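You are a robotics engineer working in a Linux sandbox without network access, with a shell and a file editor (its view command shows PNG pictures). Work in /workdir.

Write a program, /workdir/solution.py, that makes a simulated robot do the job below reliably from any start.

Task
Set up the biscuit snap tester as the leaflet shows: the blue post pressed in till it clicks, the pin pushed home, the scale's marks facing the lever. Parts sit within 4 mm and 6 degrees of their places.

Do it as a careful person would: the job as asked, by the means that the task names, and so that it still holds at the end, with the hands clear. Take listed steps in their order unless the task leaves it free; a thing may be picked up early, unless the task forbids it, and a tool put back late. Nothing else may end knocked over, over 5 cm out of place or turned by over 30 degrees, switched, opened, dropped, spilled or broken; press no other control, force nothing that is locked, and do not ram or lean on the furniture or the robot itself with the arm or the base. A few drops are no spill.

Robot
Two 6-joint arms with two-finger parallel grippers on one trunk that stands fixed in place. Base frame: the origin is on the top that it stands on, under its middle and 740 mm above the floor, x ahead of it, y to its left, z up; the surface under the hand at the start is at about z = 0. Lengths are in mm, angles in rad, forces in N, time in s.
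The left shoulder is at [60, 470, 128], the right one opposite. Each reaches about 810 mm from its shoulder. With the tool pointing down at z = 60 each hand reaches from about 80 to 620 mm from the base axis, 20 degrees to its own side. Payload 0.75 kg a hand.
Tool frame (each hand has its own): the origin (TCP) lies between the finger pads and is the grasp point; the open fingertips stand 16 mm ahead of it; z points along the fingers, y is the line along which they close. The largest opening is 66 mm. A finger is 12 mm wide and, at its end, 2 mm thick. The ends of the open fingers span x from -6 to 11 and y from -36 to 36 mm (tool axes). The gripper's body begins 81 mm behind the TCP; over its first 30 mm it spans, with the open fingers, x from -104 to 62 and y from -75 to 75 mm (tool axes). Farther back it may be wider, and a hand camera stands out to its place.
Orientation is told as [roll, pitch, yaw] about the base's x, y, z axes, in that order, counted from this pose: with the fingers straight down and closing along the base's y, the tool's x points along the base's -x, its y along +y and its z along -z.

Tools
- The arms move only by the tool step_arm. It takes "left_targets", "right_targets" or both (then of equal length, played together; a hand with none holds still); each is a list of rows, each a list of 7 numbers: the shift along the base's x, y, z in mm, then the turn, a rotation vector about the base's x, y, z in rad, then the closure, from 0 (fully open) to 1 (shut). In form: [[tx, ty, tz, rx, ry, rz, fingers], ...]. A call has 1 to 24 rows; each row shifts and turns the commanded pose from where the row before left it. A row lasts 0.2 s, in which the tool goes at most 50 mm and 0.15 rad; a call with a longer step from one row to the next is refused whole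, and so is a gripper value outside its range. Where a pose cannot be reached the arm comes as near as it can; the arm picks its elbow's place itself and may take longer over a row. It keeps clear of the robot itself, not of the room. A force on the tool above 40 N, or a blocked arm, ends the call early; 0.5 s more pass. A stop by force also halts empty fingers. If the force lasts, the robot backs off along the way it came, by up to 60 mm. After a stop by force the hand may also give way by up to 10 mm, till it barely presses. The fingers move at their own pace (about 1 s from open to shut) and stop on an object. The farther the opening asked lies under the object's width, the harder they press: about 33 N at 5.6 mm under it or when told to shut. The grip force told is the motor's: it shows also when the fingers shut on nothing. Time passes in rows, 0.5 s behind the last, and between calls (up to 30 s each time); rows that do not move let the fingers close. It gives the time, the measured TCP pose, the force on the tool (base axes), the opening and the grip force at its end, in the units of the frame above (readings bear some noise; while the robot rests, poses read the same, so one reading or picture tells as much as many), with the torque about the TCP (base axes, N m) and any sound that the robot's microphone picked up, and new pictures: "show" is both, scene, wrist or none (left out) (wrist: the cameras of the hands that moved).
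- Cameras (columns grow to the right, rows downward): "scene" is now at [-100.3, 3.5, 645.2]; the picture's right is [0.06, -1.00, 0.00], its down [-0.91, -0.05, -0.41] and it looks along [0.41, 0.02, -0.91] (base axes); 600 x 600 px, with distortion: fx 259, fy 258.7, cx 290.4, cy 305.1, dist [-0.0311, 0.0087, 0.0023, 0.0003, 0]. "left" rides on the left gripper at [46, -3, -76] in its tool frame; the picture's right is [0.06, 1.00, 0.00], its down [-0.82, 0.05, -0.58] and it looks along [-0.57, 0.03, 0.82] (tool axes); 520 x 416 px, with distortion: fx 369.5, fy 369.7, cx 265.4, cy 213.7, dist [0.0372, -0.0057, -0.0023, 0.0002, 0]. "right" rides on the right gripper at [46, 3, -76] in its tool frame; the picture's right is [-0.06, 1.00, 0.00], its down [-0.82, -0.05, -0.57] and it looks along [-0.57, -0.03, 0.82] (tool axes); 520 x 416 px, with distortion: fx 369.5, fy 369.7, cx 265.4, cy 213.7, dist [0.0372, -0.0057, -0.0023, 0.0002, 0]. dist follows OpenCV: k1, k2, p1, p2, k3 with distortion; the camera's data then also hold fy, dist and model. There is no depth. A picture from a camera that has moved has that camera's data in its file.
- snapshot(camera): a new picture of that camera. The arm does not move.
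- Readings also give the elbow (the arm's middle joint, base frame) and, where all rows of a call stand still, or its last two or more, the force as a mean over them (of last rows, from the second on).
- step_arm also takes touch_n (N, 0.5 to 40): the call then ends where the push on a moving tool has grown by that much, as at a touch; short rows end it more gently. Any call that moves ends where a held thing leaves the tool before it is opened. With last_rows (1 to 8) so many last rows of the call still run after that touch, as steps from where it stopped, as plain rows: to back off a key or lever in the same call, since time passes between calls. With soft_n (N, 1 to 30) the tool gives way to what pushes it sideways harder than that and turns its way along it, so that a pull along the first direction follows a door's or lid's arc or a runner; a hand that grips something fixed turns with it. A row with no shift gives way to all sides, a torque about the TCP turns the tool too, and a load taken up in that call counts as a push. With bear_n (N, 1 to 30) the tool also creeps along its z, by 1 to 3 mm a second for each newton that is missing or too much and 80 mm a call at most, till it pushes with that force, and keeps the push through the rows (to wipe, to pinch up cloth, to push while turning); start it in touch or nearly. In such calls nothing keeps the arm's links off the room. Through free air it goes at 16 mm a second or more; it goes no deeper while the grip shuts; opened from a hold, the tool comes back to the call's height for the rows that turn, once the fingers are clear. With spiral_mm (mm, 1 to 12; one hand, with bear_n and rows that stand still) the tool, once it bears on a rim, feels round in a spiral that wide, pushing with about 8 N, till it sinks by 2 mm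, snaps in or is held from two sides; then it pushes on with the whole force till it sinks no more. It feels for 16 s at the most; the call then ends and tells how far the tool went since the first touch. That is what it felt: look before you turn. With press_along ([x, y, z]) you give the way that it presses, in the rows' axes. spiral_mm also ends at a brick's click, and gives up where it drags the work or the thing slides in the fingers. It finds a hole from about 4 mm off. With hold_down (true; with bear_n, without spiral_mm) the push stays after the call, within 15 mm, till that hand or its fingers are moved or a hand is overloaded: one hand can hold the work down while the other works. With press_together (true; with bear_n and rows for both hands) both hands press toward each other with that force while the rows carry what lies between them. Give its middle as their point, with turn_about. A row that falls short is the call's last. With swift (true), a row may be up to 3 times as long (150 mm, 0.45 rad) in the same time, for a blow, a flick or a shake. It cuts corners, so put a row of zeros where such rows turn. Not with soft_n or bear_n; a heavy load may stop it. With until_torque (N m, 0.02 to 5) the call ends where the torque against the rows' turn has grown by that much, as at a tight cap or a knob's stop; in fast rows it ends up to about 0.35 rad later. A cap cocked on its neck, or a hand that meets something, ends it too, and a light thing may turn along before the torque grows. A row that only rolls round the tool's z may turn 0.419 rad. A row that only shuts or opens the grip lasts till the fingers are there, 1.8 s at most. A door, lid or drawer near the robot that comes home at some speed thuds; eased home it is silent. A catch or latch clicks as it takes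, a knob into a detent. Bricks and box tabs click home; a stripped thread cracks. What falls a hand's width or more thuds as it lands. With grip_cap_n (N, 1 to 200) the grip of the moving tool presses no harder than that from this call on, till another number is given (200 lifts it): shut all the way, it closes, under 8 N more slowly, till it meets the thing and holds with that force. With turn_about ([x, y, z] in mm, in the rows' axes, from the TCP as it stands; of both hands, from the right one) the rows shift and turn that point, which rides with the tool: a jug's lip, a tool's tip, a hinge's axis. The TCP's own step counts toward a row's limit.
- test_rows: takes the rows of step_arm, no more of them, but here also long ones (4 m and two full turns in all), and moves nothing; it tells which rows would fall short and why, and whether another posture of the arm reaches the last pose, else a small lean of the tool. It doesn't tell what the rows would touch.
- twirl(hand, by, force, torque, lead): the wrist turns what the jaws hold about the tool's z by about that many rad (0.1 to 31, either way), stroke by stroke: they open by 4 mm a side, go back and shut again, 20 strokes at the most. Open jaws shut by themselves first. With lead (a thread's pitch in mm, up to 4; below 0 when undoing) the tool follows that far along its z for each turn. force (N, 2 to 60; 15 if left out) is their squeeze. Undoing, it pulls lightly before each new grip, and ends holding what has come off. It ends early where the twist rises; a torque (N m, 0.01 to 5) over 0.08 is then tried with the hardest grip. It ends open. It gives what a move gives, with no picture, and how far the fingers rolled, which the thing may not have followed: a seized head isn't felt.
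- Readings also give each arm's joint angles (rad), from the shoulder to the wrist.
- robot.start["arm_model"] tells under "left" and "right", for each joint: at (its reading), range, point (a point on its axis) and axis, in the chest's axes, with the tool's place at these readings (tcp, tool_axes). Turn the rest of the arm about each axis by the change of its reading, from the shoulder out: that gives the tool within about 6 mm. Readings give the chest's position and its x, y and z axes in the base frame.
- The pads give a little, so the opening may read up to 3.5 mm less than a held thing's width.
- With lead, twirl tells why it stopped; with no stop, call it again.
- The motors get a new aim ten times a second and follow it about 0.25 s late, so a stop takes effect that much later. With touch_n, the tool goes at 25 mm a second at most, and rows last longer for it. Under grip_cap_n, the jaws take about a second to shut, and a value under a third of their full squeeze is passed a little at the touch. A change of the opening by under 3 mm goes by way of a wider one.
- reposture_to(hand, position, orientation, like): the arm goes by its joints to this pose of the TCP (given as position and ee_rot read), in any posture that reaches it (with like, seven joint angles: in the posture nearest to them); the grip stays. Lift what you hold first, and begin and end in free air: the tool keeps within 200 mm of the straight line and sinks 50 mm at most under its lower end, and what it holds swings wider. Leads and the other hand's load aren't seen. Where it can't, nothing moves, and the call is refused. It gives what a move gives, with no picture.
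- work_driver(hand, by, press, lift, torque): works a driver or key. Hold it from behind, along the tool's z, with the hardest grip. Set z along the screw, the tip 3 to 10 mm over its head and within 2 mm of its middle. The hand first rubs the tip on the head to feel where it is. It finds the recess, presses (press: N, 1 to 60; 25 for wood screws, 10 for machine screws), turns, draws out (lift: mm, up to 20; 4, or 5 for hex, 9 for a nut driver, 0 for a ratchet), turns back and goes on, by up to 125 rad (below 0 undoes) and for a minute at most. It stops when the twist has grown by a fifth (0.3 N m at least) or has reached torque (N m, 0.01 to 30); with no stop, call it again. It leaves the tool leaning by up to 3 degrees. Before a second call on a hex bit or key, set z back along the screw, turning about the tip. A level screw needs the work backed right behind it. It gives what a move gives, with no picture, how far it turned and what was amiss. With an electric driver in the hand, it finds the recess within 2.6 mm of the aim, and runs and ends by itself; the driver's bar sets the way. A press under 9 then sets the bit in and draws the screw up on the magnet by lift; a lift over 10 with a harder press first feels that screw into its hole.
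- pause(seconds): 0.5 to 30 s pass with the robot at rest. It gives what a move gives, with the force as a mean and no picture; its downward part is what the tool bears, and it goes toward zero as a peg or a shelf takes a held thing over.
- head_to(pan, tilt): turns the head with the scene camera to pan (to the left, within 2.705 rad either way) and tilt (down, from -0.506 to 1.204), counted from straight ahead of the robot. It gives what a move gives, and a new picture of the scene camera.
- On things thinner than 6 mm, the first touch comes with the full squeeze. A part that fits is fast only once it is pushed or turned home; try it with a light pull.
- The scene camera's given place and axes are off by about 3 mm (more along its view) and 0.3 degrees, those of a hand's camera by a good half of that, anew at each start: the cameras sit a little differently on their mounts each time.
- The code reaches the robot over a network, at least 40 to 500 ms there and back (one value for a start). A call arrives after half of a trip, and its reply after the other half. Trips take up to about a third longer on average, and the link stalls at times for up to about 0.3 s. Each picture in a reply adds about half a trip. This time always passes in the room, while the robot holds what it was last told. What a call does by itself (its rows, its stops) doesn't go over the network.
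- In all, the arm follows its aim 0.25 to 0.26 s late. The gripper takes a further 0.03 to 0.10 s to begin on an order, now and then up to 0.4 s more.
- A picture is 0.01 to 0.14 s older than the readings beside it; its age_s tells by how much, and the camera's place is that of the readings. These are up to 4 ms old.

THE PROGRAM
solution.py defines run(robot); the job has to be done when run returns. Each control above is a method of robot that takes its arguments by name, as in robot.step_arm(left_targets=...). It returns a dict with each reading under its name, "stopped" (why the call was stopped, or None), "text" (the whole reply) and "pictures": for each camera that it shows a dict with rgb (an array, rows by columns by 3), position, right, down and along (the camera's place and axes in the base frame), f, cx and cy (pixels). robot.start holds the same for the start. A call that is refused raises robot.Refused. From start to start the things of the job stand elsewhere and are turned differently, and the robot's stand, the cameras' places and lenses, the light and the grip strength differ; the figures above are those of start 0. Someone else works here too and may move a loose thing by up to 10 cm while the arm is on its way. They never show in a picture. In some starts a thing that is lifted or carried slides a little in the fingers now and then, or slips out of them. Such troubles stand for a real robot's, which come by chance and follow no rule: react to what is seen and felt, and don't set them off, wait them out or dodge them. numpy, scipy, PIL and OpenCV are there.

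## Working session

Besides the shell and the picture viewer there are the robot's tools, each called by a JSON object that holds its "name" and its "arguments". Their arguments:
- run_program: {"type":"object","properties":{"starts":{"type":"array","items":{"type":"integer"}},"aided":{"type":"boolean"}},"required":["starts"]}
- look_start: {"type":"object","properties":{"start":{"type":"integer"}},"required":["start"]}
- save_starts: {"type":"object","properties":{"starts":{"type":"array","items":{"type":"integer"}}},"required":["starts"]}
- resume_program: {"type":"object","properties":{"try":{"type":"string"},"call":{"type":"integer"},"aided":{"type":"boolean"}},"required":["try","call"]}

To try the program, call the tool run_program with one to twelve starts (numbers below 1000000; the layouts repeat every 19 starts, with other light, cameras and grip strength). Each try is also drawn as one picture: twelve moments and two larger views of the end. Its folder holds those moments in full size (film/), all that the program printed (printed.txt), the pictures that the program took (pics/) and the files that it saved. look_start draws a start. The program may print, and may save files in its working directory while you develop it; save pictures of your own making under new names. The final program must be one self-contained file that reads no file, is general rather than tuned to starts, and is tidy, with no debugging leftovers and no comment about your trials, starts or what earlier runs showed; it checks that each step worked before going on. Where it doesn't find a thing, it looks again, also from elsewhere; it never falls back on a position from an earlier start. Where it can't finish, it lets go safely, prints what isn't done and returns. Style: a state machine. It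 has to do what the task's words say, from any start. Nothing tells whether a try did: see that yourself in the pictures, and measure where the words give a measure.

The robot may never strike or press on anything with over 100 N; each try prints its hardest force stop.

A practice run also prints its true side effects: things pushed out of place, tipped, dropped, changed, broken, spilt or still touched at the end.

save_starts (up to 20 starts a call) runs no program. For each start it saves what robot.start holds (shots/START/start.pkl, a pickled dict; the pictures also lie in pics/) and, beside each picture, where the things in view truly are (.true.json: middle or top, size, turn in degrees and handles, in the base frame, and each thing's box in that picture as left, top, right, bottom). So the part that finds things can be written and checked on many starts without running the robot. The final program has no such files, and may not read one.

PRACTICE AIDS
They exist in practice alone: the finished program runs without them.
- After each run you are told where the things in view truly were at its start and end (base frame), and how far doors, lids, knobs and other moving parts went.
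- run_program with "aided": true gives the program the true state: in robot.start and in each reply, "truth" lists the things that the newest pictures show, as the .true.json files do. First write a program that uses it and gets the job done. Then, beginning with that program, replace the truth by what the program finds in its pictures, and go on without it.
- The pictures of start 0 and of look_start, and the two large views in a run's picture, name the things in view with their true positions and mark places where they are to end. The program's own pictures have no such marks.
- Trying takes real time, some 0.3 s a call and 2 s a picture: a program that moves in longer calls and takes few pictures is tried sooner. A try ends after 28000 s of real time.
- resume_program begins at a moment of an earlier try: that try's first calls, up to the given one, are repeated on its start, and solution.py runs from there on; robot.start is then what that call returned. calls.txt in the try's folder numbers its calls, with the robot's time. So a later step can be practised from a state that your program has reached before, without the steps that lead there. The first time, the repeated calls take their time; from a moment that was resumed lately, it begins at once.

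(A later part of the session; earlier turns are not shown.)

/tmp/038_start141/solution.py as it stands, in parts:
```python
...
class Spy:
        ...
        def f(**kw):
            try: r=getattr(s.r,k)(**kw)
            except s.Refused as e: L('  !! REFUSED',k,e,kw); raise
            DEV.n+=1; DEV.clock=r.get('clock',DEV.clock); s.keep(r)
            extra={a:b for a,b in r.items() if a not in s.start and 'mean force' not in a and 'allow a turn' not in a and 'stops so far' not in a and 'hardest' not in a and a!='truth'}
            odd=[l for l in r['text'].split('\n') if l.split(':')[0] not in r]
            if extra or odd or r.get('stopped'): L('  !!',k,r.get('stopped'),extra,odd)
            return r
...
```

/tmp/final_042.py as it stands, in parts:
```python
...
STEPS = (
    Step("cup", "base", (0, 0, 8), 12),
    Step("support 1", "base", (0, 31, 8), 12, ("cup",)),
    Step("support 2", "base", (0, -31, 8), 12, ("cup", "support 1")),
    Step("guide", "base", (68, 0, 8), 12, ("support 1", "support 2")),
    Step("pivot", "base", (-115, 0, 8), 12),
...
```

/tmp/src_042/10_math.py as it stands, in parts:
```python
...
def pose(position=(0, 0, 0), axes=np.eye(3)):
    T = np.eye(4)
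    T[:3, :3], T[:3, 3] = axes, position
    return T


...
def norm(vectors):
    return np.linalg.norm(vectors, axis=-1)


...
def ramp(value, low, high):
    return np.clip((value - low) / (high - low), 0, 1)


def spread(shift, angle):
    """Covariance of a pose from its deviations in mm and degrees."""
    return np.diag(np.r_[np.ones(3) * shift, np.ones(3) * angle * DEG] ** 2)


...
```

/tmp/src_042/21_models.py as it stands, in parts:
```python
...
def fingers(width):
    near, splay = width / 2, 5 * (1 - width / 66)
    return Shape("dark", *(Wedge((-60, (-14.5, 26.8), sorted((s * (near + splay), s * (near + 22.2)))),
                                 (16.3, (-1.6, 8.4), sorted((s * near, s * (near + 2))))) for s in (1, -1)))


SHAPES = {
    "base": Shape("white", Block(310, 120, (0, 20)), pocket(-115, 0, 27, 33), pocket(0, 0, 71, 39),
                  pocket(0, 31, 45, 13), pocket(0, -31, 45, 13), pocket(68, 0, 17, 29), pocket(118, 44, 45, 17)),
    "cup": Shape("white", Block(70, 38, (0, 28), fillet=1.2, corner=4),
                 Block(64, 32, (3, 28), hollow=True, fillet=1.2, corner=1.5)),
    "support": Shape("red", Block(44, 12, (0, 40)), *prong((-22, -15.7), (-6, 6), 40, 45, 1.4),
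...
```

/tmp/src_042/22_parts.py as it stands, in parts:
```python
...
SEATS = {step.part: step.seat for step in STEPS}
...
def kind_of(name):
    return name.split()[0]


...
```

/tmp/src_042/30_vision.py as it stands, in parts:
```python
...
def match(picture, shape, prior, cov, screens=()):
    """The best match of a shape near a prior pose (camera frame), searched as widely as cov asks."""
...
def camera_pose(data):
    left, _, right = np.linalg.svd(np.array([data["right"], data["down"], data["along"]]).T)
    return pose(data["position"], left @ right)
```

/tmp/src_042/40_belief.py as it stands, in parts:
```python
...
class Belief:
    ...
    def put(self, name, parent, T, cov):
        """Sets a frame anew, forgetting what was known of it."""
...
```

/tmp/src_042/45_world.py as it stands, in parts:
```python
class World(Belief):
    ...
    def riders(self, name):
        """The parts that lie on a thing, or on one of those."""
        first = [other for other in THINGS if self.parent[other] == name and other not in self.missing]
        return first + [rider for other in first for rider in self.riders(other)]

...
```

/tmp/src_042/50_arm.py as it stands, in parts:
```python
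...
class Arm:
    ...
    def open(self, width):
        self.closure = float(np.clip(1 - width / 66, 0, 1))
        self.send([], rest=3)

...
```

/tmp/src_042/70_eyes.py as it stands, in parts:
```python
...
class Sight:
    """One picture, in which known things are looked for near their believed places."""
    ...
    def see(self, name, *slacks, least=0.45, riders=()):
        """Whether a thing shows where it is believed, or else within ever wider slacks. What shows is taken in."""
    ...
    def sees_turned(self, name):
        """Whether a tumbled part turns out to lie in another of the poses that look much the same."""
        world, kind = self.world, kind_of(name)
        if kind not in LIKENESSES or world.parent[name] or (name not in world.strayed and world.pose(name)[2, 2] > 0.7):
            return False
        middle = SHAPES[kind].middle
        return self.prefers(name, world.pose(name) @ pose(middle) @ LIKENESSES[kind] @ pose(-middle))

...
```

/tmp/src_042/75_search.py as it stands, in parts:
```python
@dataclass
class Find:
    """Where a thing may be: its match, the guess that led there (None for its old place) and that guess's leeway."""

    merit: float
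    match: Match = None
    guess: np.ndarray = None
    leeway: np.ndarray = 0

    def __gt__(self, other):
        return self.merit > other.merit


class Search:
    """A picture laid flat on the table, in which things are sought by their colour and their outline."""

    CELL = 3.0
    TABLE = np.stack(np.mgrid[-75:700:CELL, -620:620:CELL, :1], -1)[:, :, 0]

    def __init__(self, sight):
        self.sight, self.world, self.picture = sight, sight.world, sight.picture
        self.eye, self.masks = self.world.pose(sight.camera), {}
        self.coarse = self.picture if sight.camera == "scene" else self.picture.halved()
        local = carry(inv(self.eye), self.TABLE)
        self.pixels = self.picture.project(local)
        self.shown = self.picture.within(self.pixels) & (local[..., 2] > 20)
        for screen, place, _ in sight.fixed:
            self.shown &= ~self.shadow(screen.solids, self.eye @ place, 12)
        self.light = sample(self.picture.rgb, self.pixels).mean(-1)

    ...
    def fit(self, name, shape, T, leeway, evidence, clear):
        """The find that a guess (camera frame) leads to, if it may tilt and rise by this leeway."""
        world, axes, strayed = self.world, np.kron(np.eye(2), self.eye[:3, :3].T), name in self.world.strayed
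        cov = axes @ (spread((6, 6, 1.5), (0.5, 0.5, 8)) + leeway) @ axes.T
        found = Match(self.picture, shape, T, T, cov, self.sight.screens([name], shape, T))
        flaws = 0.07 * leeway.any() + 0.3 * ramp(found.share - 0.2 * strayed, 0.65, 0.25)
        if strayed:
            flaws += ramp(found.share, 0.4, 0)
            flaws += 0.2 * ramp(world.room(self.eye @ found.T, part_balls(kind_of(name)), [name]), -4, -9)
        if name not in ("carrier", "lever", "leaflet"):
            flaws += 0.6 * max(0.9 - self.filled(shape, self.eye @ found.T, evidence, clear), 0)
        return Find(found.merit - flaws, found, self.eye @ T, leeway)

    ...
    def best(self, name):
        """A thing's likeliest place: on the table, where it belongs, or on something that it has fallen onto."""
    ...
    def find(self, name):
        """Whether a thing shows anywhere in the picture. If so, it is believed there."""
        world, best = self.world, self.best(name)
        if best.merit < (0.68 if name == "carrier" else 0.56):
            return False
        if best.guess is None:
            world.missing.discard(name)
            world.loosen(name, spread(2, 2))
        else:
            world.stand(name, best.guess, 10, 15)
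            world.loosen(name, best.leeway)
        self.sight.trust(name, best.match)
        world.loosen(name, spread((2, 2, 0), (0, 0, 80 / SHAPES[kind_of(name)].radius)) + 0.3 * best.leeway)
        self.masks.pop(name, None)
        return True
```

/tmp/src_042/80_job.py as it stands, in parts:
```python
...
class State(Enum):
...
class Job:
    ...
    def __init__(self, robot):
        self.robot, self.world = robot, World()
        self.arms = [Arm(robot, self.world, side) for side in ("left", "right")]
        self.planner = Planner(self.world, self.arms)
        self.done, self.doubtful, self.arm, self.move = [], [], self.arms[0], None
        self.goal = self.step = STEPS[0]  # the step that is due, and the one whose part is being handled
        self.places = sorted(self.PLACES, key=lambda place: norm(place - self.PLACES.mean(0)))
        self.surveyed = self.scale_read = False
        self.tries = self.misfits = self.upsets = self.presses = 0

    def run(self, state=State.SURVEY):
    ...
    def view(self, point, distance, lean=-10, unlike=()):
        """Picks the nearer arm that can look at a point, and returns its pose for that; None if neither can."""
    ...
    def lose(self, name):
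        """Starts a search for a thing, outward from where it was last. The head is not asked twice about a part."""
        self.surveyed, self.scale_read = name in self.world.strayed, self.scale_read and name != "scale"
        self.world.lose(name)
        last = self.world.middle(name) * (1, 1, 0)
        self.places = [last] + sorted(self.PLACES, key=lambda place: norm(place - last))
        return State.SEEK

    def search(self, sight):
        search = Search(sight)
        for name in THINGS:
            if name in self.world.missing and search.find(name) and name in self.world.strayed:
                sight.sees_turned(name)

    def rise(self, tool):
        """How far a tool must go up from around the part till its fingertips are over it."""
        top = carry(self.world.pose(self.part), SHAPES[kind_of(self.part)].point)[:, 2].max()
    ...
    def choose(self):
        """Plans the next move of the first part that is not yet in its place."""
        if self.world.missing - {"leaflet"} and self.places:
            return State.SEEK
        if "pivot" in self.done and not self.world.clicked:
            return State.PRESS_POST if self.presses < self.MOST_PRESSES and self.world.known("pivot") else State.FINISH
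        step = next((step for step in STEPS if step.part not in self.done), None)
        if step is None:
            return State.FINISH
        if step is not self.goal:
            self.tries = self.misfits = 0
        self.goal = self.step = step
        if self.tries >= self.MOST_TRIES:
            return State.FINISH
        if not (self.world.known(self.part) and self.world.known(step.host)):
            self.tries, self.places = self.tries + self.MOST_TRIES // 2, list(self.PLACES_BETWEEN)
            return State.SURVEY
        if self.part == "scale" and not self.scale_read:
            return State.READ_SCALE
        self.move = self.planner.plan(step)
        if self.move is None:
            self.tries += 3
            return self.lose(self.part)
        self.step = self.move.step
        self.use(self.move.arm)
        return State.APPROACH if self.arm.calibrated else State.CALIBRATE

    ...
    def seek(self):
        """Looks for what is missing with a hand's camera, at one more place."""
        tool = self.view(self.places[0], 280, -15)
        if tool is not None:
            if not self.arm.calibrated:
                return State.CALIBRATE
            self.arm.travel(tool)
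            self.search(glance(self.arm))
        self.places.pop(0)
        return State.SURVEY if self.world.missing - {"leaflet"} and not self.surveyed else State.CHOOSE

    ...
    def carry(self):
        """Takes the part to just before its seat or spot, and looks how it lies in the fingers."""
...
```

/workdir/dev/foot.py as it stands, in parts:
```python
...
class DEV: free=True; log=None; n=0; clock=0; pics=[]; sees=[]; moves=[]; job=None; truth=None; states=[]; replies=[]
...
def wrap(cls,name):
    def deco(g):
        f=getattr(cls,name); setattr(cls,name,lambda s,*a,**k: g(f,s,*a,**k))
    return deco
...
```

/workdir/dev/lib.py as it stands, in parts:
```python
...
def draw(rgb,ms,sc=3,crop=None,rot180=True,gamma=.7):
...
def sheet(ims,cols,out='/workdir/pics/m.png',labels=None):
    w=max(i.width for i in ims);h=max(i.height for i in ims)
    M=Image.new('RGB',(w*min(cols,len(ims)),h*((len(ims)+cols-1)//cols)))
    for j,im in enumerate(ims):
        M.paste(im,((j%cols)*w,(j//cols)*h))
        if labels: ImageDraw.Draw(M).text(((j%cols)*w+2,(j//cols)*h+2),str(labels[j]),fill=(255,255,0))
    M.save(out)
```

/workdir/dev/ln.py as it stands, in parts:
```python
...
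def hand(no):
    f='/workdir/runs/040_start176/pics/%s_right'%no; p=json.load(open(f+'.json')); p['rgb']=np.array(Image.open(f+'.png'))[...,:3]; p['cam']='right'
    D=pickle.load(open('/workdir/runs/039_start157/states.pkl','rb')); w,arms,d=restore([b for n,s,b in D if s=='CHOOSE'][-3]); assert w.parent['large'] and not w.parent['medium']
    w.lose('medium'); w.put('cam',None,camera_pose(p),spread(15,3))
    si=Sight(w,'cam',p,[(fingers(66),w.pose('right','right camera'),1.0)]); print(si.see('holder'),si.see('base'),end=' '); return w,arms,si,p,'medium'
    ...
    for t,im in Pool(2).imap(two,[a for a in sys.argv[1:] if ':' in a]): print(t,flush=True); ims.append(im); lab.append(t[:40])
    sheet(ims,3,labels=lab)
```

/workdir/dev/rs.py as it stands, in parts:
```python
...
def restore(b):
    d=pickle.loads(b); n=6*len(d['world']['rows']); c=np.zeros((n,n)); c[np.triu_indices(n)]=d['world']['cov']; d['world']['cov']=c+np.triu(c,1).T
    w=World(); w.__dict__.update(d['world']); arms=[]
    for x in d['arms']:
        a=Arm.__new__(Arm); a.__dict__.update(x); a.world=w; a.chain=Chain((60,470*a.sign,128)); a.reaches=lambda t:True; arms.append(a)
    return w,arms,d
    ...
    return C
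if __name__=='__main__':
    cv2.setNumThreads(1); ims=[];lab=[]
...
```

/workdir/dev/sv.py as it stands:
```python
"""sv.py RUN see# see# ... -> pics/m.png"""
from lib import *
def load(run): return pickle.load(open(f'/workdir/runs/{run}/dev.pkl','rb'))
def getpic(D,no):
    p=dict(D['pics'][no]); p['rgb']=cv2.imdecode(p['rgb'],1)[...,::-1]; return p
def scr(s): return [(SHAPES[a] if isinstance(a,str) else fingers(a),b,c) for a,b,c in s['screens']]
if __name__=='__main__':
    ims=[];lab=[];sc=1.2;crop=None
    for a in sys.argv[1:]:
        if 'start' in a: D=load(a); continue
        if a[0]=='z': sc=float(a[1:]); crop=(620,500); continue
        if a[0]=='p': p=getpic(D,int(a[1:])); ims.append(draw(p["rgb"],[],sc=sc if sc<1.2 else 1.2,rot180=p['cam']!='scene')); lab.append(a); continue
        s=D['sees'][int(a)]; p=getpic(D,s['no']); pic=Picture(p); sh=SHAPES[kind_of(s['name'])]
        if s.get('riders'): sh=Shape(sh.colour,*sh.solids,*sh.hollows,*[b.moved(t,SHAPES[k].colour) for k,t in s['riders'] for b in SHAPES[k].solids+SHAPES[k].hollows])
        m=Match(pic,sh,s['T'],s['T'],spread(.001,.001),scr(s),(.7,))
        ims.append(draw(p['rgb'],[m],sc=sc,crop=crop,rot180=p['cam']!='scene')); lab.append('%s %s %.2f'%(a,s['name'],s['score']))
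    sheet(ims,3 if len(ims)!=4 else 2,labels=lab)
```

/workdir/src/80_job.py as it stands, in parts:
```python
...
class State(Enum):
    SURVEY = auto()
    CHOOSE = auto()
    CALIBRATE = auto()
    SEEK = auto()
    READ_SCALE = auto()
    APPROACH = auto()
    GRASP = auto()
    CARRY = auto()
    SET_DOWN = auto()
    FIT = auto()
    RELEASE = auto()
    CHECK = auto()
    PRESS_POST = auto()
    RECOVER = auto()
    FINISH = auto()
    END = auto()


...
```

View /workdir/pics/m.png

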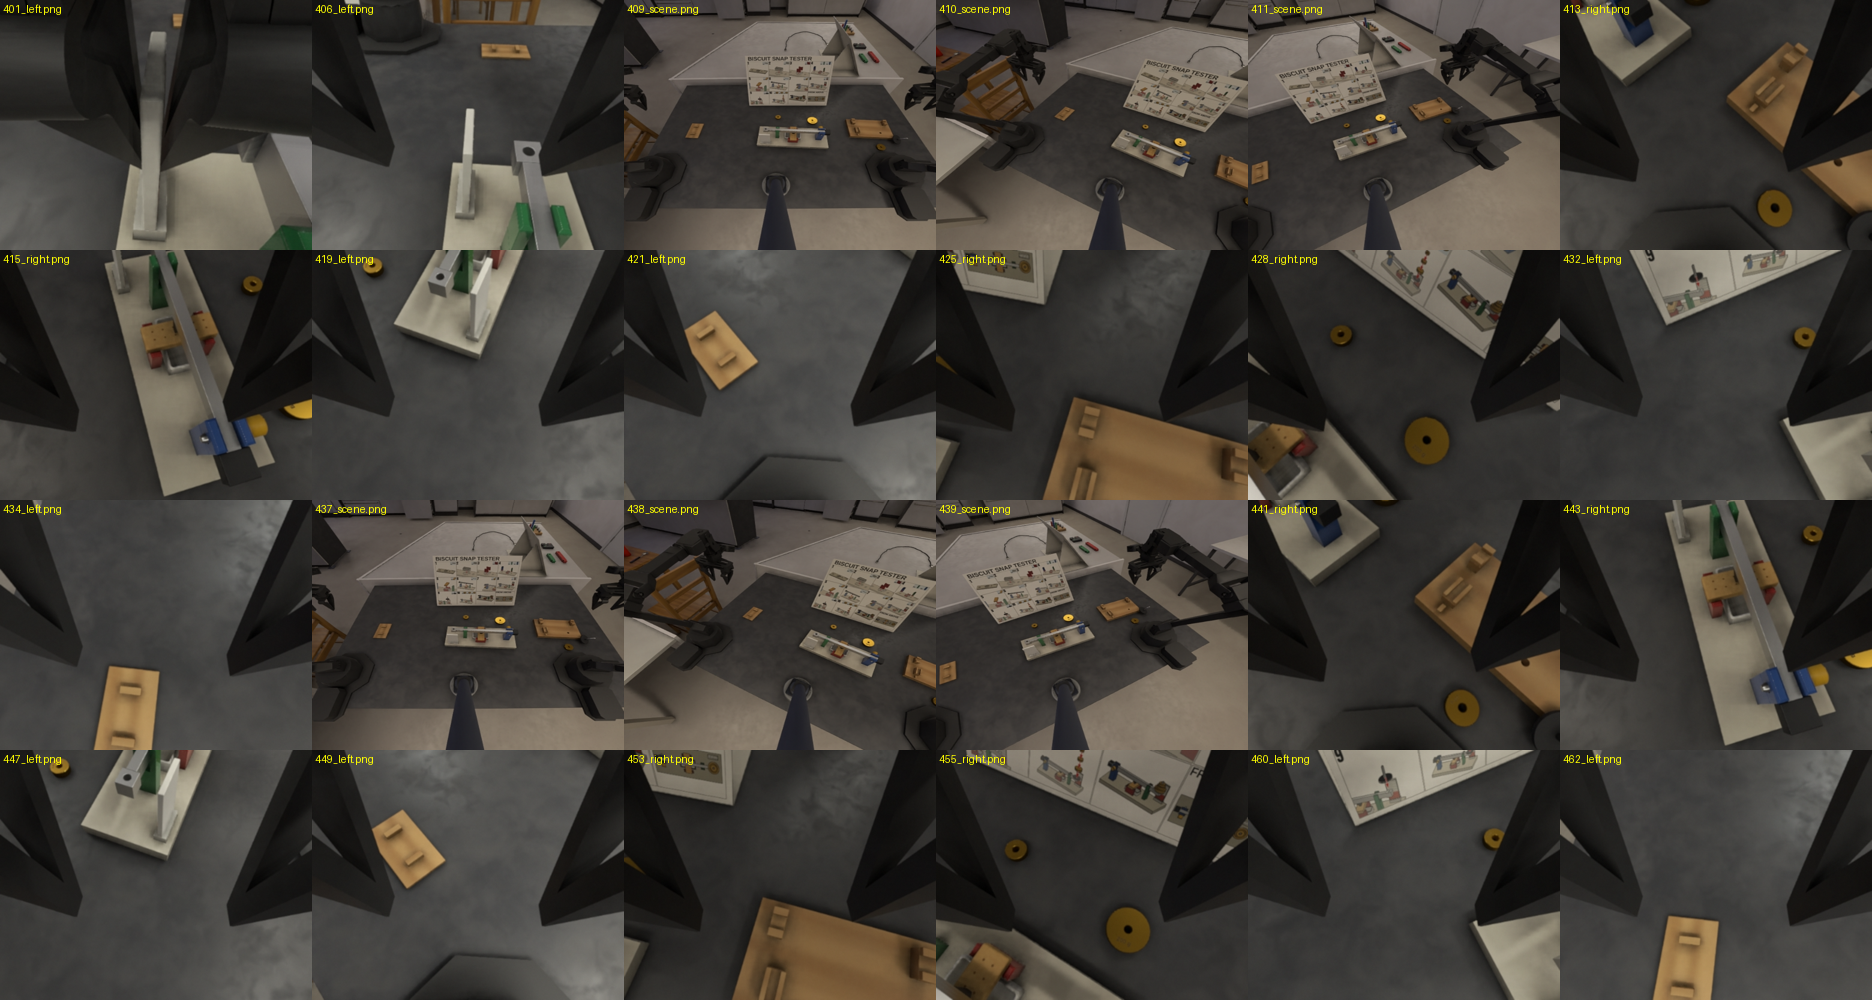

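```bash
cd /workdir/dev; export OMP_NUM_THREADS=1 OPENBLAS_NUM_THREADS=1; cat > cr.py <<'E'
"""cr.py: carrier search in the pictures of 042_start195"""
from rs import *
import json
from PIL import Image
D=pickle.load(open('/workdir/runs/039_start157/states.pkl','rb'))
B=[b for n,s,b in D if s=='APPROACH'][0]
def go(f):
    p=json.load(open(f[:-4]+'.json')); p['rgb']=np.array(Image.open(f))[...,:3]; cam=p['cam']=f[:-4].split('_')[-1]
    w,arms,d=restore(B); w.missing.add('carrier')
    if cam=='scene': w.drive['head']=camera_pose(p); si=Sight(w,'scene',p)
    else:
        w.put('cam',None,camera_pose(p),spread(15,3)); si=Sight(w,'cam',p,[(fingers(66),w.pose(cam,cam+' camera'),1.0)]); si.see('holder',riders=w.riders('holder'))
    r=Search(si).best('carrier'); t='%s %.2f'%(f.split('/')[-1],r.merit)
    if r.match: t+=' m%.2f sh%.2f len%.0f %s up%.2f'%(r.match.merit,r.match.share,r.match.length,r.guess[:2,3].round(),r.guess[2,2])
    return t,draw(p['rgb'],[r.match] if r.match else [],sc=1,rot180=cam!='scene').resize((390,312))
if __name__=='__main__':
    cv2.setNumThreads(1)
    fs=[f for f in sorted(glob.glob('/workdir/runs/042_start195/pics/*.png')) if 0<int(f.split('/')[-1][:3])<105 and 'left' not in f]
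    R=Pool(2).map(go,fs,1)
    for t,_ in R: print(t)
    sheet([i for _,i in R],5,labels=[t[:30] for t,_ in R])
E
time python3 cr.py; cd ..; for r in runs/0{21,36,37,38,39,41}_*; do awk -v r=$r '/APPROACH/{exit} /search p.* carrier/{s=s" "$7 ($6=="True"?"T":"")} END{print r, s}' $r/log.txt; done | awk 'NF>2' | cut -c6-150
```

```text
021_start48  0.60 0.63 0.59 0.32 0.42 0.33 0.72T
021_start54  0.44 0.48 0.57 0.33 0.42 0.37 0.38 0.35 0.35 0.32 0.24 0.28 0.71T
021_start73  0.52 0.52 0.58 0.39 0.38 0.45 0.35 0.35 0.35 0.35 0.29 0.30 0.73T
036_start119  0.66 0.52 0.52 0.30 0.43 0.36 0.34 0.32 0.35 0.38 0.40 0.41 0.71T
037_start127  0.46 0.51 0.48 0.35 0.40 0.44 0.39 0.28 0.28 0.35 0.46 0.38 0.76T
037_start130  0.51 0.50 0.54 0.22 0.52 0.30 0.45 0.44 0.34 0.35 0.26 0.44 0.77T
038_start143  0.64 0.87T
038_start146  0.47 0.49 0.54 0.40 0.34 0.42 0.42 0.39 0.28 0.29 0.38 0.40 0.77T
038_start149  0.64 0.57 0.64 0.37 0.50 0.33 0.48 0.35 0.38 0.41 0.21 0.45 0.77T
039_start152  0.59 0.62 0.67 0.32 0.42 0.46 0.37 0.31 0.30 0.36 0.74T
039_start157  0.53 0.50 0.68 0.33 0.45 0.42 0.30 0.38 0.31 0.40 0.40 0.42 0.72T
041_start187  0.45 0.46 0.47 0.56 0.44 0.35 0.41 0.33 0.34 0.34 0.24 0.42 0.76TTraceback (most recent call last):
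  File "/workdir/dev/cr.py", line 6, in <module>
    B=[b for n,s,b in D if s=='APPROACH'][0]
      ~~~~~~~~~~~~~~~~~~~~~~~~~~~~~~~~~~~^^^
IndexError: list index out of range

real	0m1.396s
user	0m0.931s
sys	0m0.139s
```

View /workdir/pics/m.png

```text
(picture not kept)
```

```bash
cd /workdir/dev; export OMP_NUM_THREADS=1 OPENBLAS_NUM_THREADS=1; sed -i "s/if s=='APPROACH'\]\[0\]/if n>=51][0]/" cr.py; time python3 cr.py
```

```text
006_scene.png 0.57 m0.57 sh0.90 len107 [399. 141.] up1.00
007_scene.png 0.49 m0.49 sh0.94 len132 [ 343. -166.] up1.00
008_scene.png 0.56 m0.56 sh0.91 len124 [397. 141.] up1.00
011_right.png 0.53 m0.95 sh0.07 len17 [425.  98.] up-0.45
014_right.png 0.46 m0.53 sh1.00 len217 [452. -72.] up0.88
017_right.png 0.28 m0.28 sh0.78 len310 [ 362. -170.] up1.00
019_right.png 0.31 m0.38 sh0.85 len292 [ 375. -178.] up0.88
023_right.png 0.46 m0.50 sh1.00 len464 [22. 13.] up0.88
026_right.png 0.45 m0.45 sh0.76 len257 [519. 172.] up1.00
029_right.png 0.25 m0.31 sh0.97 len306 [ 353. -150.] up-0.45
049_right.png 0.29 m0.34 sh0.92 len364 [ 189. -213.] up0.88
059_right.png 0.39 m0.39 sh0.69 len267 [ 517. -184.] up1.00
069_right.png 0.67 m0.71 sh1.00 len487 [ 240. -544.] up0.88
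079_right.png 0.54 m0.84 sh0.25 len146 [ 236. -550.] up1.00
089_right.png 0.15 m0.21 sh1.00 len376 [ 642. -488.] up-0.45
real	0m52.836s
user	1m38.344s
sys	0m0.864s
```

View /workdir/pics/m.png

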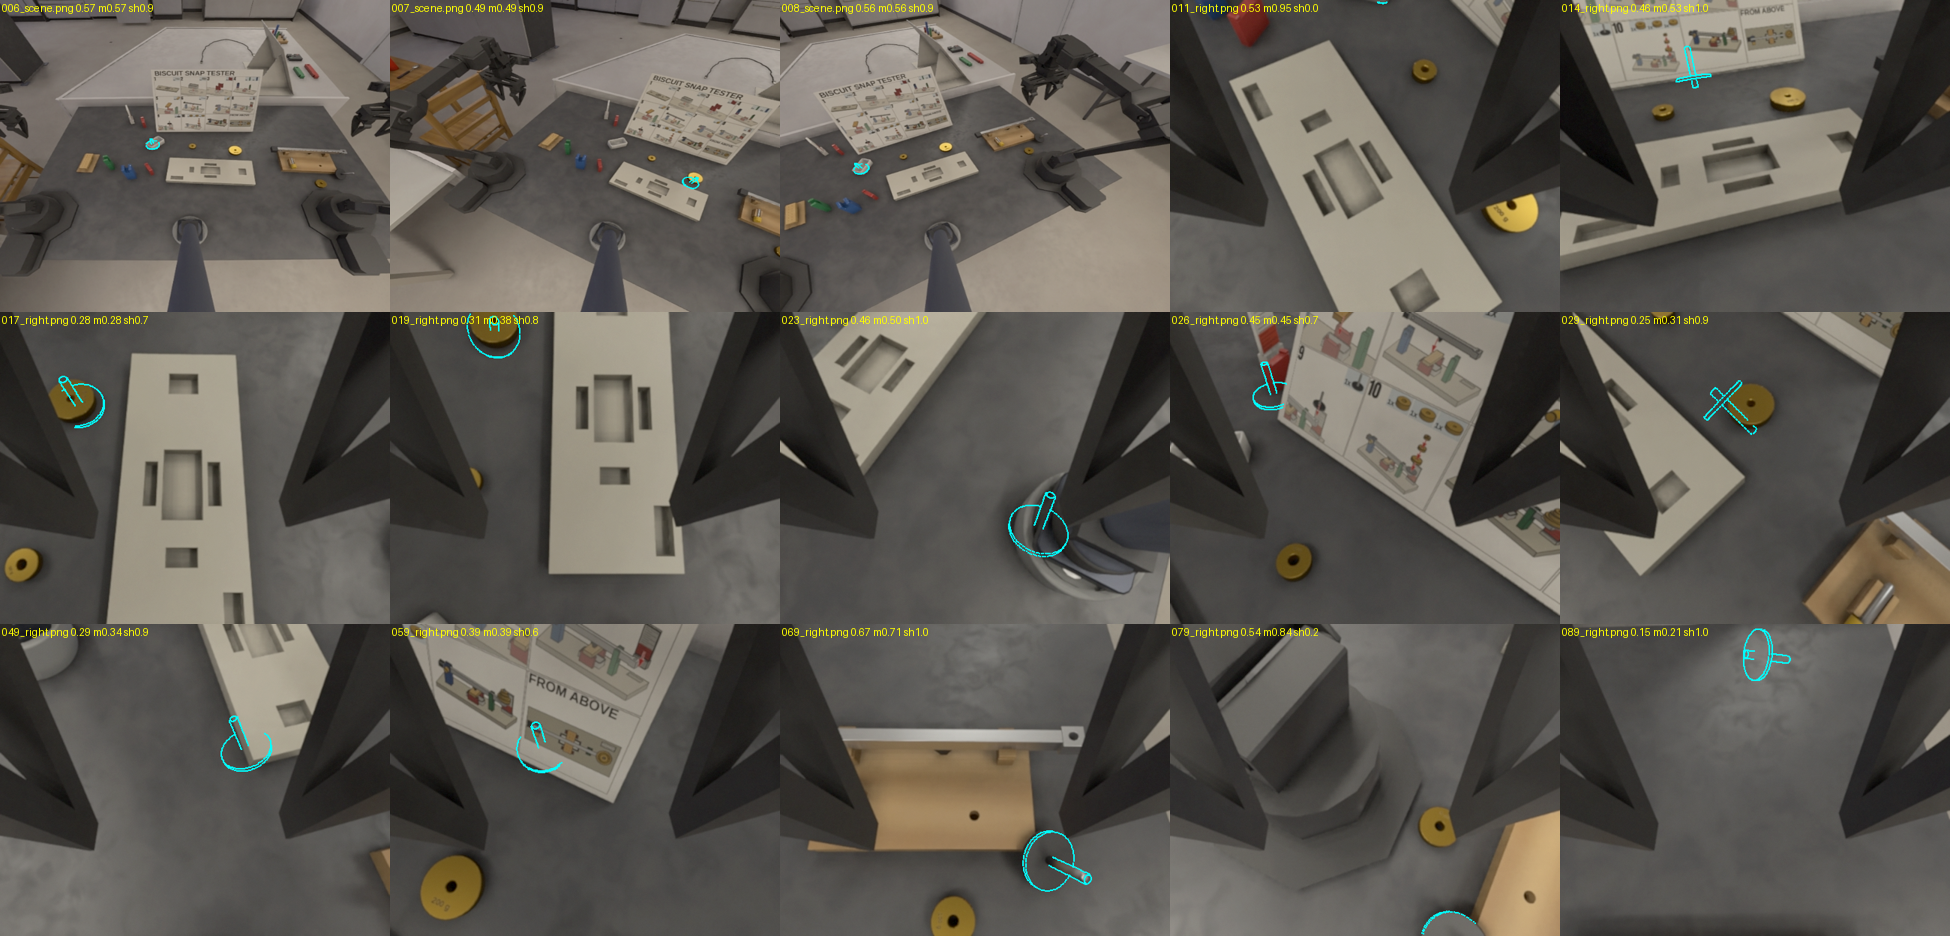

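```bash
cd /workdir; python3 - <<'E'
import glob,re,pickle
for f in sorted(glob.glob('runs/0[2-4]*/log.txt')):
    st=None
    for l in open(f):
        m=re.search(r'\d+ +\d+ ([A-Z_]+) ',l)
        if m: st=m[1]
        m=re.search(r'search p(\d+) carrier (True|False) (\S+)',l)
        if m and st=='SEEK' and .53<float(m[3])<.70: print(f.split('/')[1],l.strip()[:90])
E
python3 - <<'E'
p='/workdir/src/75_search.py'; s=open(p).read()
s=s.replace('''        self.eye, self.masks = self.world.pose(sight.camera), {}
''','''        self.eye, self.masks, self.hunches = self.world.pose(sight.camera), {}, []
''')
s=s.replace('''        if strayed:
            flaws += ramp(found.share, 0.4, 0)
''','''        if strayed or name == "carrier":
            flaws += ramp(found.share, 0.4, 0)
        if strayed:
''')
s=s.replace('''        """Whether a thing shows anywhere in the picture. If so, it is believed there."""
        world, best = self.world, self.best(name)
        if best.merit < (0.68 if name == "carrier" else 0.56):
            return False
''','''        """Whether a thing shows anywhere in the picture. If so, it is believed there; a near miss is noted."""
        world, best = self.world, self.best(name)
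        lack = (0.56 if name != "carrier" else 0.68 if self.sight.camera == "scene" else 0.62) - best.merit
        if 0 < lack < 0.15:
            self.hunches.append(Hunch(lack, name, carry(self.eye @ best.match.T, SHAPES[kind_of(name)].middle)))
        if lack > 0:
            return False
''')
s=s.replace('''class Search:
''','''@dataclass
class Hunch:
    """A place at which a thing nearly showed, and how much merit it lacked."""

    lack: float
    name: str
    place: np.ndarray


class Search:
''')
open(p,'w').write(s)
p='/workdir/src/80_job.py'; s=open(p).read()
s=s.replace('''        self.surveyed = self.scale_read = False
        self.tries = self.misfits = self.upsets = self.presses = 0
''','''        self.hunches, self.surveyed, self.scale_read = [], False, False
        self.tries = self.misfits = self.upsets = self.presses = self.rounds = 0
''')
s=s.replace('''        self.places = [last] + sorted(self.PLACES, key=lambda place: norm(place - last))
        return State.SEEK
''','''        self.places, self.rounds = [last] + sorted(self.PLACES, key=lambda place: norm(place - last)), 0
        return State.SEEK

    def widen(self):
        """Starts one more search, from another angle and for any pose, first where a thing nearly showed."""
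        world, self.rounds, self.tries = self.world, self.rounds + 1, self.tries + self.MOST_TRIES // 2
        world.strayed |= world.missing & set(SEATS)
        hunches = sorted((hunch for hunch in self.hunches if hunch.name in world.missing), key=lambda hunch: hunch.lack)
        self.places, self.hunches = [hunch.place for hunch in hunches[:4]] + list(self.PLACES_BETWEEN), hunches[4:]
        return State.SURVEY
''')
s=s.replace('''                sight.sees_turned(name)

    def rise''','''                sight.sees_turned(name)
        self.hunches += search.hunches

    def rise''')
s=s.replace('''            self.tries, self.places = self.tries + self.MOST_TRIES // 2, list(self.PLACES_BETWEEN)
            return State.SURVEY
''','''            return self.widen()
''')
s=s.replace("self.view(self.places[0], 280, -15)","self.view(self.places[0], 280, 10 * self.rounds - 15)")
open(p,'w').write(s)
E
awk 'length>120' src/*.py; diff -r src /tmp/src_042 | grep -c '^[<>]'; sed -n 1,120p dev/foot.py | grep -n "Search\|restore\|def save\|job=" ; cat dev/fake.py | head -40
```

```text
024_start81 50   168    search p20 carrier True 0.68 [ 244.1 -541.8    1.9] up 0.88 4.9s
024_start85 581  1356    search p113 carrier True 0.69 [ 176.8 -191.2    1.9] up 0.88 3.7s
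025_start100 30    97    search p15 carrier False 0.54  up 1.00 3.7s
025_start107 577  1360    search p116 carrier False 0.57  up 0.82 4.8s
025_start96 588  1549    search p121 carrier False 0.61  up 1.00 3.4s
025_start97 593  1415    search p110 carrier False 0.62  up 1.00 4.1s
037_start127 337   824    search p79 carrier False 0.68  up 0.93 10.0s
037_start127 342   848    search p81 carrier False 0.66  up 0.92 10.0s
037_start127 344   864    search p82 carrier False 0.65  up 0.92 7.8s
038_start139 564  1477    search p115 carrier False 0.68  up 0.91 17.9s
038_start144 522  1657    search p106 carrier False 0.66  up 1.00 11.3s
038_start148 607  1525    search p125 carrier False 0.60  up 1.00 10.7s
039_start156 305   737    search p69 carrier False 0.65  up 1.00 10.4s
041_start186 141   326    search p28 carrier False 0.62  up 1.00 16.5s
041_start187 15    55    search p9 carrier False 0.56  up 1.00 4.7s
41
12:class DEV: free=True; log=None; n=0; clock=0; pics=[]; sees=[]; moves=[]; job=None; truth=None; states=[]; replies=[]
48:@wrap(Search,'best')
50:@wrap(Search,'find')
98:    return pickle.dumps(dict(world=w,job=d,arms=[{k:v for k,v in a.__dict__.items() if k not in('robot','world','chain')} for a in j.arms],step=STEPS.index(j.step) if j.step else None,arm=j.arms.index(j.arm) if j.arm else None,move=j.move and (j.move.hold.T,j.move.hold.width,j.move.spot)))
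99:def restore(j,b):
"""smoke test with a kinematic fake robot (match returns its prior)"""
import json,os,sys,pickle
src=open('/workdir/solution.py').read(); os.makedirs('/tmp/fk',exist_ok=True); os.chdir('/tmp/fk'); exec(compile(src,'/workdir/solution.py','exec'))
S=int(sys.argv[1])
class Fake:
    class Refused(Exception): pass
    def __init__(s):
        s.start=pickle.load(open(f'/workdir/shots/{S}/start.pkl','rb')); s.r=dict(s.start); s.r['text']='clock: 0'; s.t=0
        s.truth=json.load(open(f'/workdir/shots/{S}/pics/000_scene.true.json'))['things']
        s.ch={h:Chain((60,y,128)) for h,y in(('left',470),('right',-470))}
        s.cmd={h:pose(s.start[h+'_position'],Rotation.from_euler('xyz',s.start[h+'_ee_rot']).as_matrix()@DOWN) for h in s.ch}; s.q={h:s.ch[h].joints(s.cmd[h]) for h in s.ch}
    def head_to(s,**k): return dict(s.r,pictures={'scene':dict(s.start['pictures']['scene'])},truth=s.truth)
    def reposture_to(s,hand,position,orientation,like):
        s.cmd[hand]=pose(position,Rotation.from_euler('xyz',orientation).as_matrix()@DOWN); return s.step_arm(**{hand+'_targets':[[0.]*7]})
    def test_rows(s,**k): assert len(list(k.values())[0])<=24; return dict(s.r,text='every row is in reach',pictures={})
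    def step_arm(s,show=None,**k):
        s.r=dict(s.r,pictures={})
        for h in s.ch:
            a=DEV.job.arms[h=='right']; s.E={h:a.leads(a.order)-a.learnt} if h+'_targets' in k else {}
            for row in k.get(h+'_targets',[]):
                assert norm(row[:3])<=50 and norm(row[3:6])<=.15 and 0<=row[6]<=1,row
                json.dumps(row); s.cmd[h]=nudge(s.cmd[h],np.array(row[:6])); q=s.ch[h].joints(s.cmd[h]); E=s.E.get(h); s.q[h]=np.clip(s.q[h],q-E[1],q-E[0]); s.r['clock']+=.2
                T=s.ch[h].tool(s.q[h]); s.r[h+'_position']=T[:3,3].round(1).tolist(); s.r[h+'_ee_rot']=Rotation.from_matrix(T[:3,:3]@DOWN).as_euler('xyz').round(3).tolist()
                s.r[h+'_joint angles']=np.insert(s.q[h]*np.where([1,0,0,1,0,1],-1 if h=='left' else 1,1),2,0).round(3).tolist(); s.r[h+'_width']=66*(1-row[6]) if row[6]<1 else DEV.job.move.hold.width-1
                if show: s.r['pictures']={h:dict(s.start['pictures'][h])}
        s.r['clock']+=.7; return dict(s.r,heard='snap') if DEV.job.arm.load=='pivot' or DEV.job.arm.closure==.97 else dict(s.r,heard='pop') if DEV.job.arm.load=='scale' else s.r
class M:
    def __init__(s,picture,shape,prior,cov,screens=(),**k):
        s.T=prior; s.outline=Outline(picture,shape,prior,screens); s.length=s.outline.length; s.share=s.outline.share; s.score=s.merit=.95; s.surprise=0; s.information=np.linalg.inv(spread(.2,.2)); s.pull=np.zeros(6)
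match=M
_pp=Fitting.push_pin
def pp(s,a): _pp(s,a); s.line_up(0,(.5,.5,.5,1,10,1)); return True
Fitting.push_pin=pp
run(Fake())
```

```bash
cd /workdir/dev; export OMP_NUM_THREADS=1 OPENBLAS_NUM_THREADS=1; sed -i 's/sheet(ims,3,/sheet([i.resize((390,312)) for i in ims],4,/' ln.py; time timeout 200 python3 ln.py 144:106 148:125 156:69 186:28 96:121 97:110 139:115 127:81
```

```text
144:106 carrier 0.65 m0.70 sh1.00 17s mid[ 213. -249.   28.] up[-0.    0.48  0.88] room 33.1
148:125 carrier 0.60 m0.60 sh1.00 15s
multiprocessing.pool.RemoteTraceback: 
"""
Traceback (most recent call last):
  File "/workdir/dev/ln.py", line 15, in two
    w,arms,si,p,name=get(a); t=time.process_time(); se=Search(si); ok=se.find(name); r=se.r; T=w.pose(name)
                     ~~~^^^
  File "/workdir/dev/ln.py", line 13, in get
    r=os.path.basename(sorted(glob.glob('/workdir/runs/*_start'+r))[0]); c=[c for c in cases(r) if c[1]==int(no)][0]; return (*setup(c),c[2])
                                                                           ~~~~~~~~~~~~~~~~~~~~~~~~~~~~~~~~~~~~~~^^^
IndexError: list index out of range
"""

The above exception was the direct cause of the following exception:

Traceback (most recent call last):
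  File "/workdir/dev/ln.py", line 25, in <module>
    for t,im in Pool(2).imap(two,[a for a in sys.argv[1:] if ':' in a]): print(t,flush=True); ims.append(im); lab.append(t[:40])
                ~~~~~~~~~~~~^^^^^^^^^^^^^^^^^^^^^^^^^^^^^^^^^^^^^^^^^^^
IndexError: list index out of range

real	0m18.688s
user	0m35.558s
sys	0m0.371s
```

View /workdir/pics/m.png

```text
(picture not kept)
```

```bash
cd /workdir/dev; export OMP_NUM_THREADS=1 OPENBLAS_NUM_THREADS=1; for r in 144 148 156 186 96 97 139; do grep -h "search p.* carrier True" ../runs/*_start$r/log.txt | awk '$1>60' | head -1 | sed "s/^/$r/" | cut -c1-90; done; time timeout 200 python3 ln.py 144:106 148:125 186:28 96:121 97:110 139:115 127:81 107:116
```

```text
144 526  1679    search p107 carrier True 0.70 [ 214.  -247.8    1.9] up 0.88 4.0s
148 610  1540    search p126 carrier True 0.86 [ 203.9 -465.9    0. ] up 1.00 0.7s
156 309   756    search p70 carrier True 0.78 [ 116.1 -175.3    1.9] up 0.88 3.2s
186 144   349    search p29 carrier True 0.71 [ 329.5 -354.6    1.9] up 0.88 5.0s
96 591  1558    search p122 carrier True 0.83 [ 341.1 -419.1    0. ] up 1.00 0.5s
97 596  1426    search p111 carrier True 0.81 [413.8 -11.4  -0. ] up 1.00 0.5s
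139 571  1527    search p119 carrier True 0.75 [ 292.1 -256.     1.9] up 0.88 12.3s
144:106 carrier 0.65 m0.70 sh1.00 18s mid[ 213. -249.   28.] up[-0.    0.48  0.88] room 33.1
148:125 carrier 0.60 m0.60 sh1.00 15s
186:28 carrier 0.63 m0.67 sh1.00 26s mid[ 324. -350.   28.] up[-0.    0.48  0.88] room 6.8
96:121 carrier 0.61 m0.61 sh1.00 18s
97:110 carrier 0.62 m0.62 sh1.00 14s mid[413. -11.  30.] up[-0.  0.  1.] room 40.0
139:115 carrier 0.69 m0.76 sh0.88 20s mid[ 304. -259.   28.] up[0.   0.48 0.88] room 0.7
127:81 carrier 0.73 m0.80 sh0.91 19s mid[ 179. -459.   29.] up[-0.02  0.4   0.91] room -3.9
107:116 carrier 0.58 m0.92 sh0.49 31s
real	1m41.508s
user	2m43.764s
sys	0m0.561s
```

View /workdir/pics/m.png

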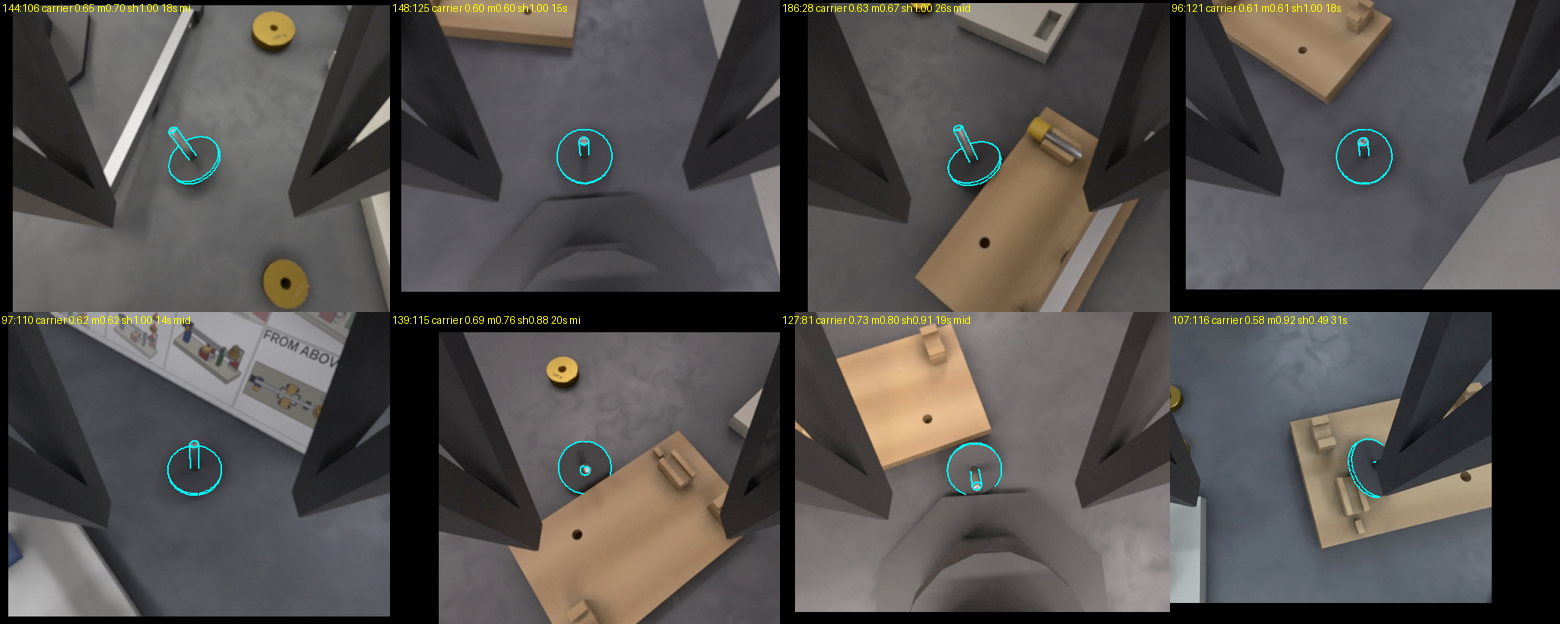

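```bash
cd /workdir; sed -i 's/"scene" else 0.62) - best.merit/"scene" else 0.59) - best.merit/' src/75_search.py; grep -n "lack = " src/75_search.py; cat > dev/x_widen.py <<'E'

# practice: the carrier only nearly shows in the first round; stop once it is in the hand
@wrap(Job,'choose')
def _(f,s):
    if not s.done:
        s.done+=[x.part for x in STEPS if x.part!='carrier']; s.world.clicked=True; s.places=[p for p in s.places if p[0]==300 and p[1]<-200]
        for st in STEPS:
            st.marks=()
            if st.part=='carrier': st.host='base'; st.seat=(118,0,77)
    return f(s)
@wrap(Search,'best')
def _(f,s,name):
    r=f(s,name)
    if name=='carrier':
        print('round',DEV.job.rounds,s.sight.camera,'%.2f'%r.merit)
        if DEV.job.rounds==0 or s.sight.camera=='scene': r.merit=min(r.merit,.58)
    return r
@wrap(Job,'widen')
def _(f,s):
    r=f(s); print('widen',np.round(s.places[:-8]).tolist()); return r
@wrap(Job,'carry')
def _(f,s): print('holding',s.part,s.arm.width); return State.END
E
export OMP_NUM_THREADS=1 OPENBLAS_NUM_THREADS=1; python3 dev/build.py extra=dev/x_widen.py
```

```text
181:        lack = (0.56 if name != "carrier" else 0.68 if self.sight.camera == "scene" else 0.59) - best.merit
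2500 lines
```

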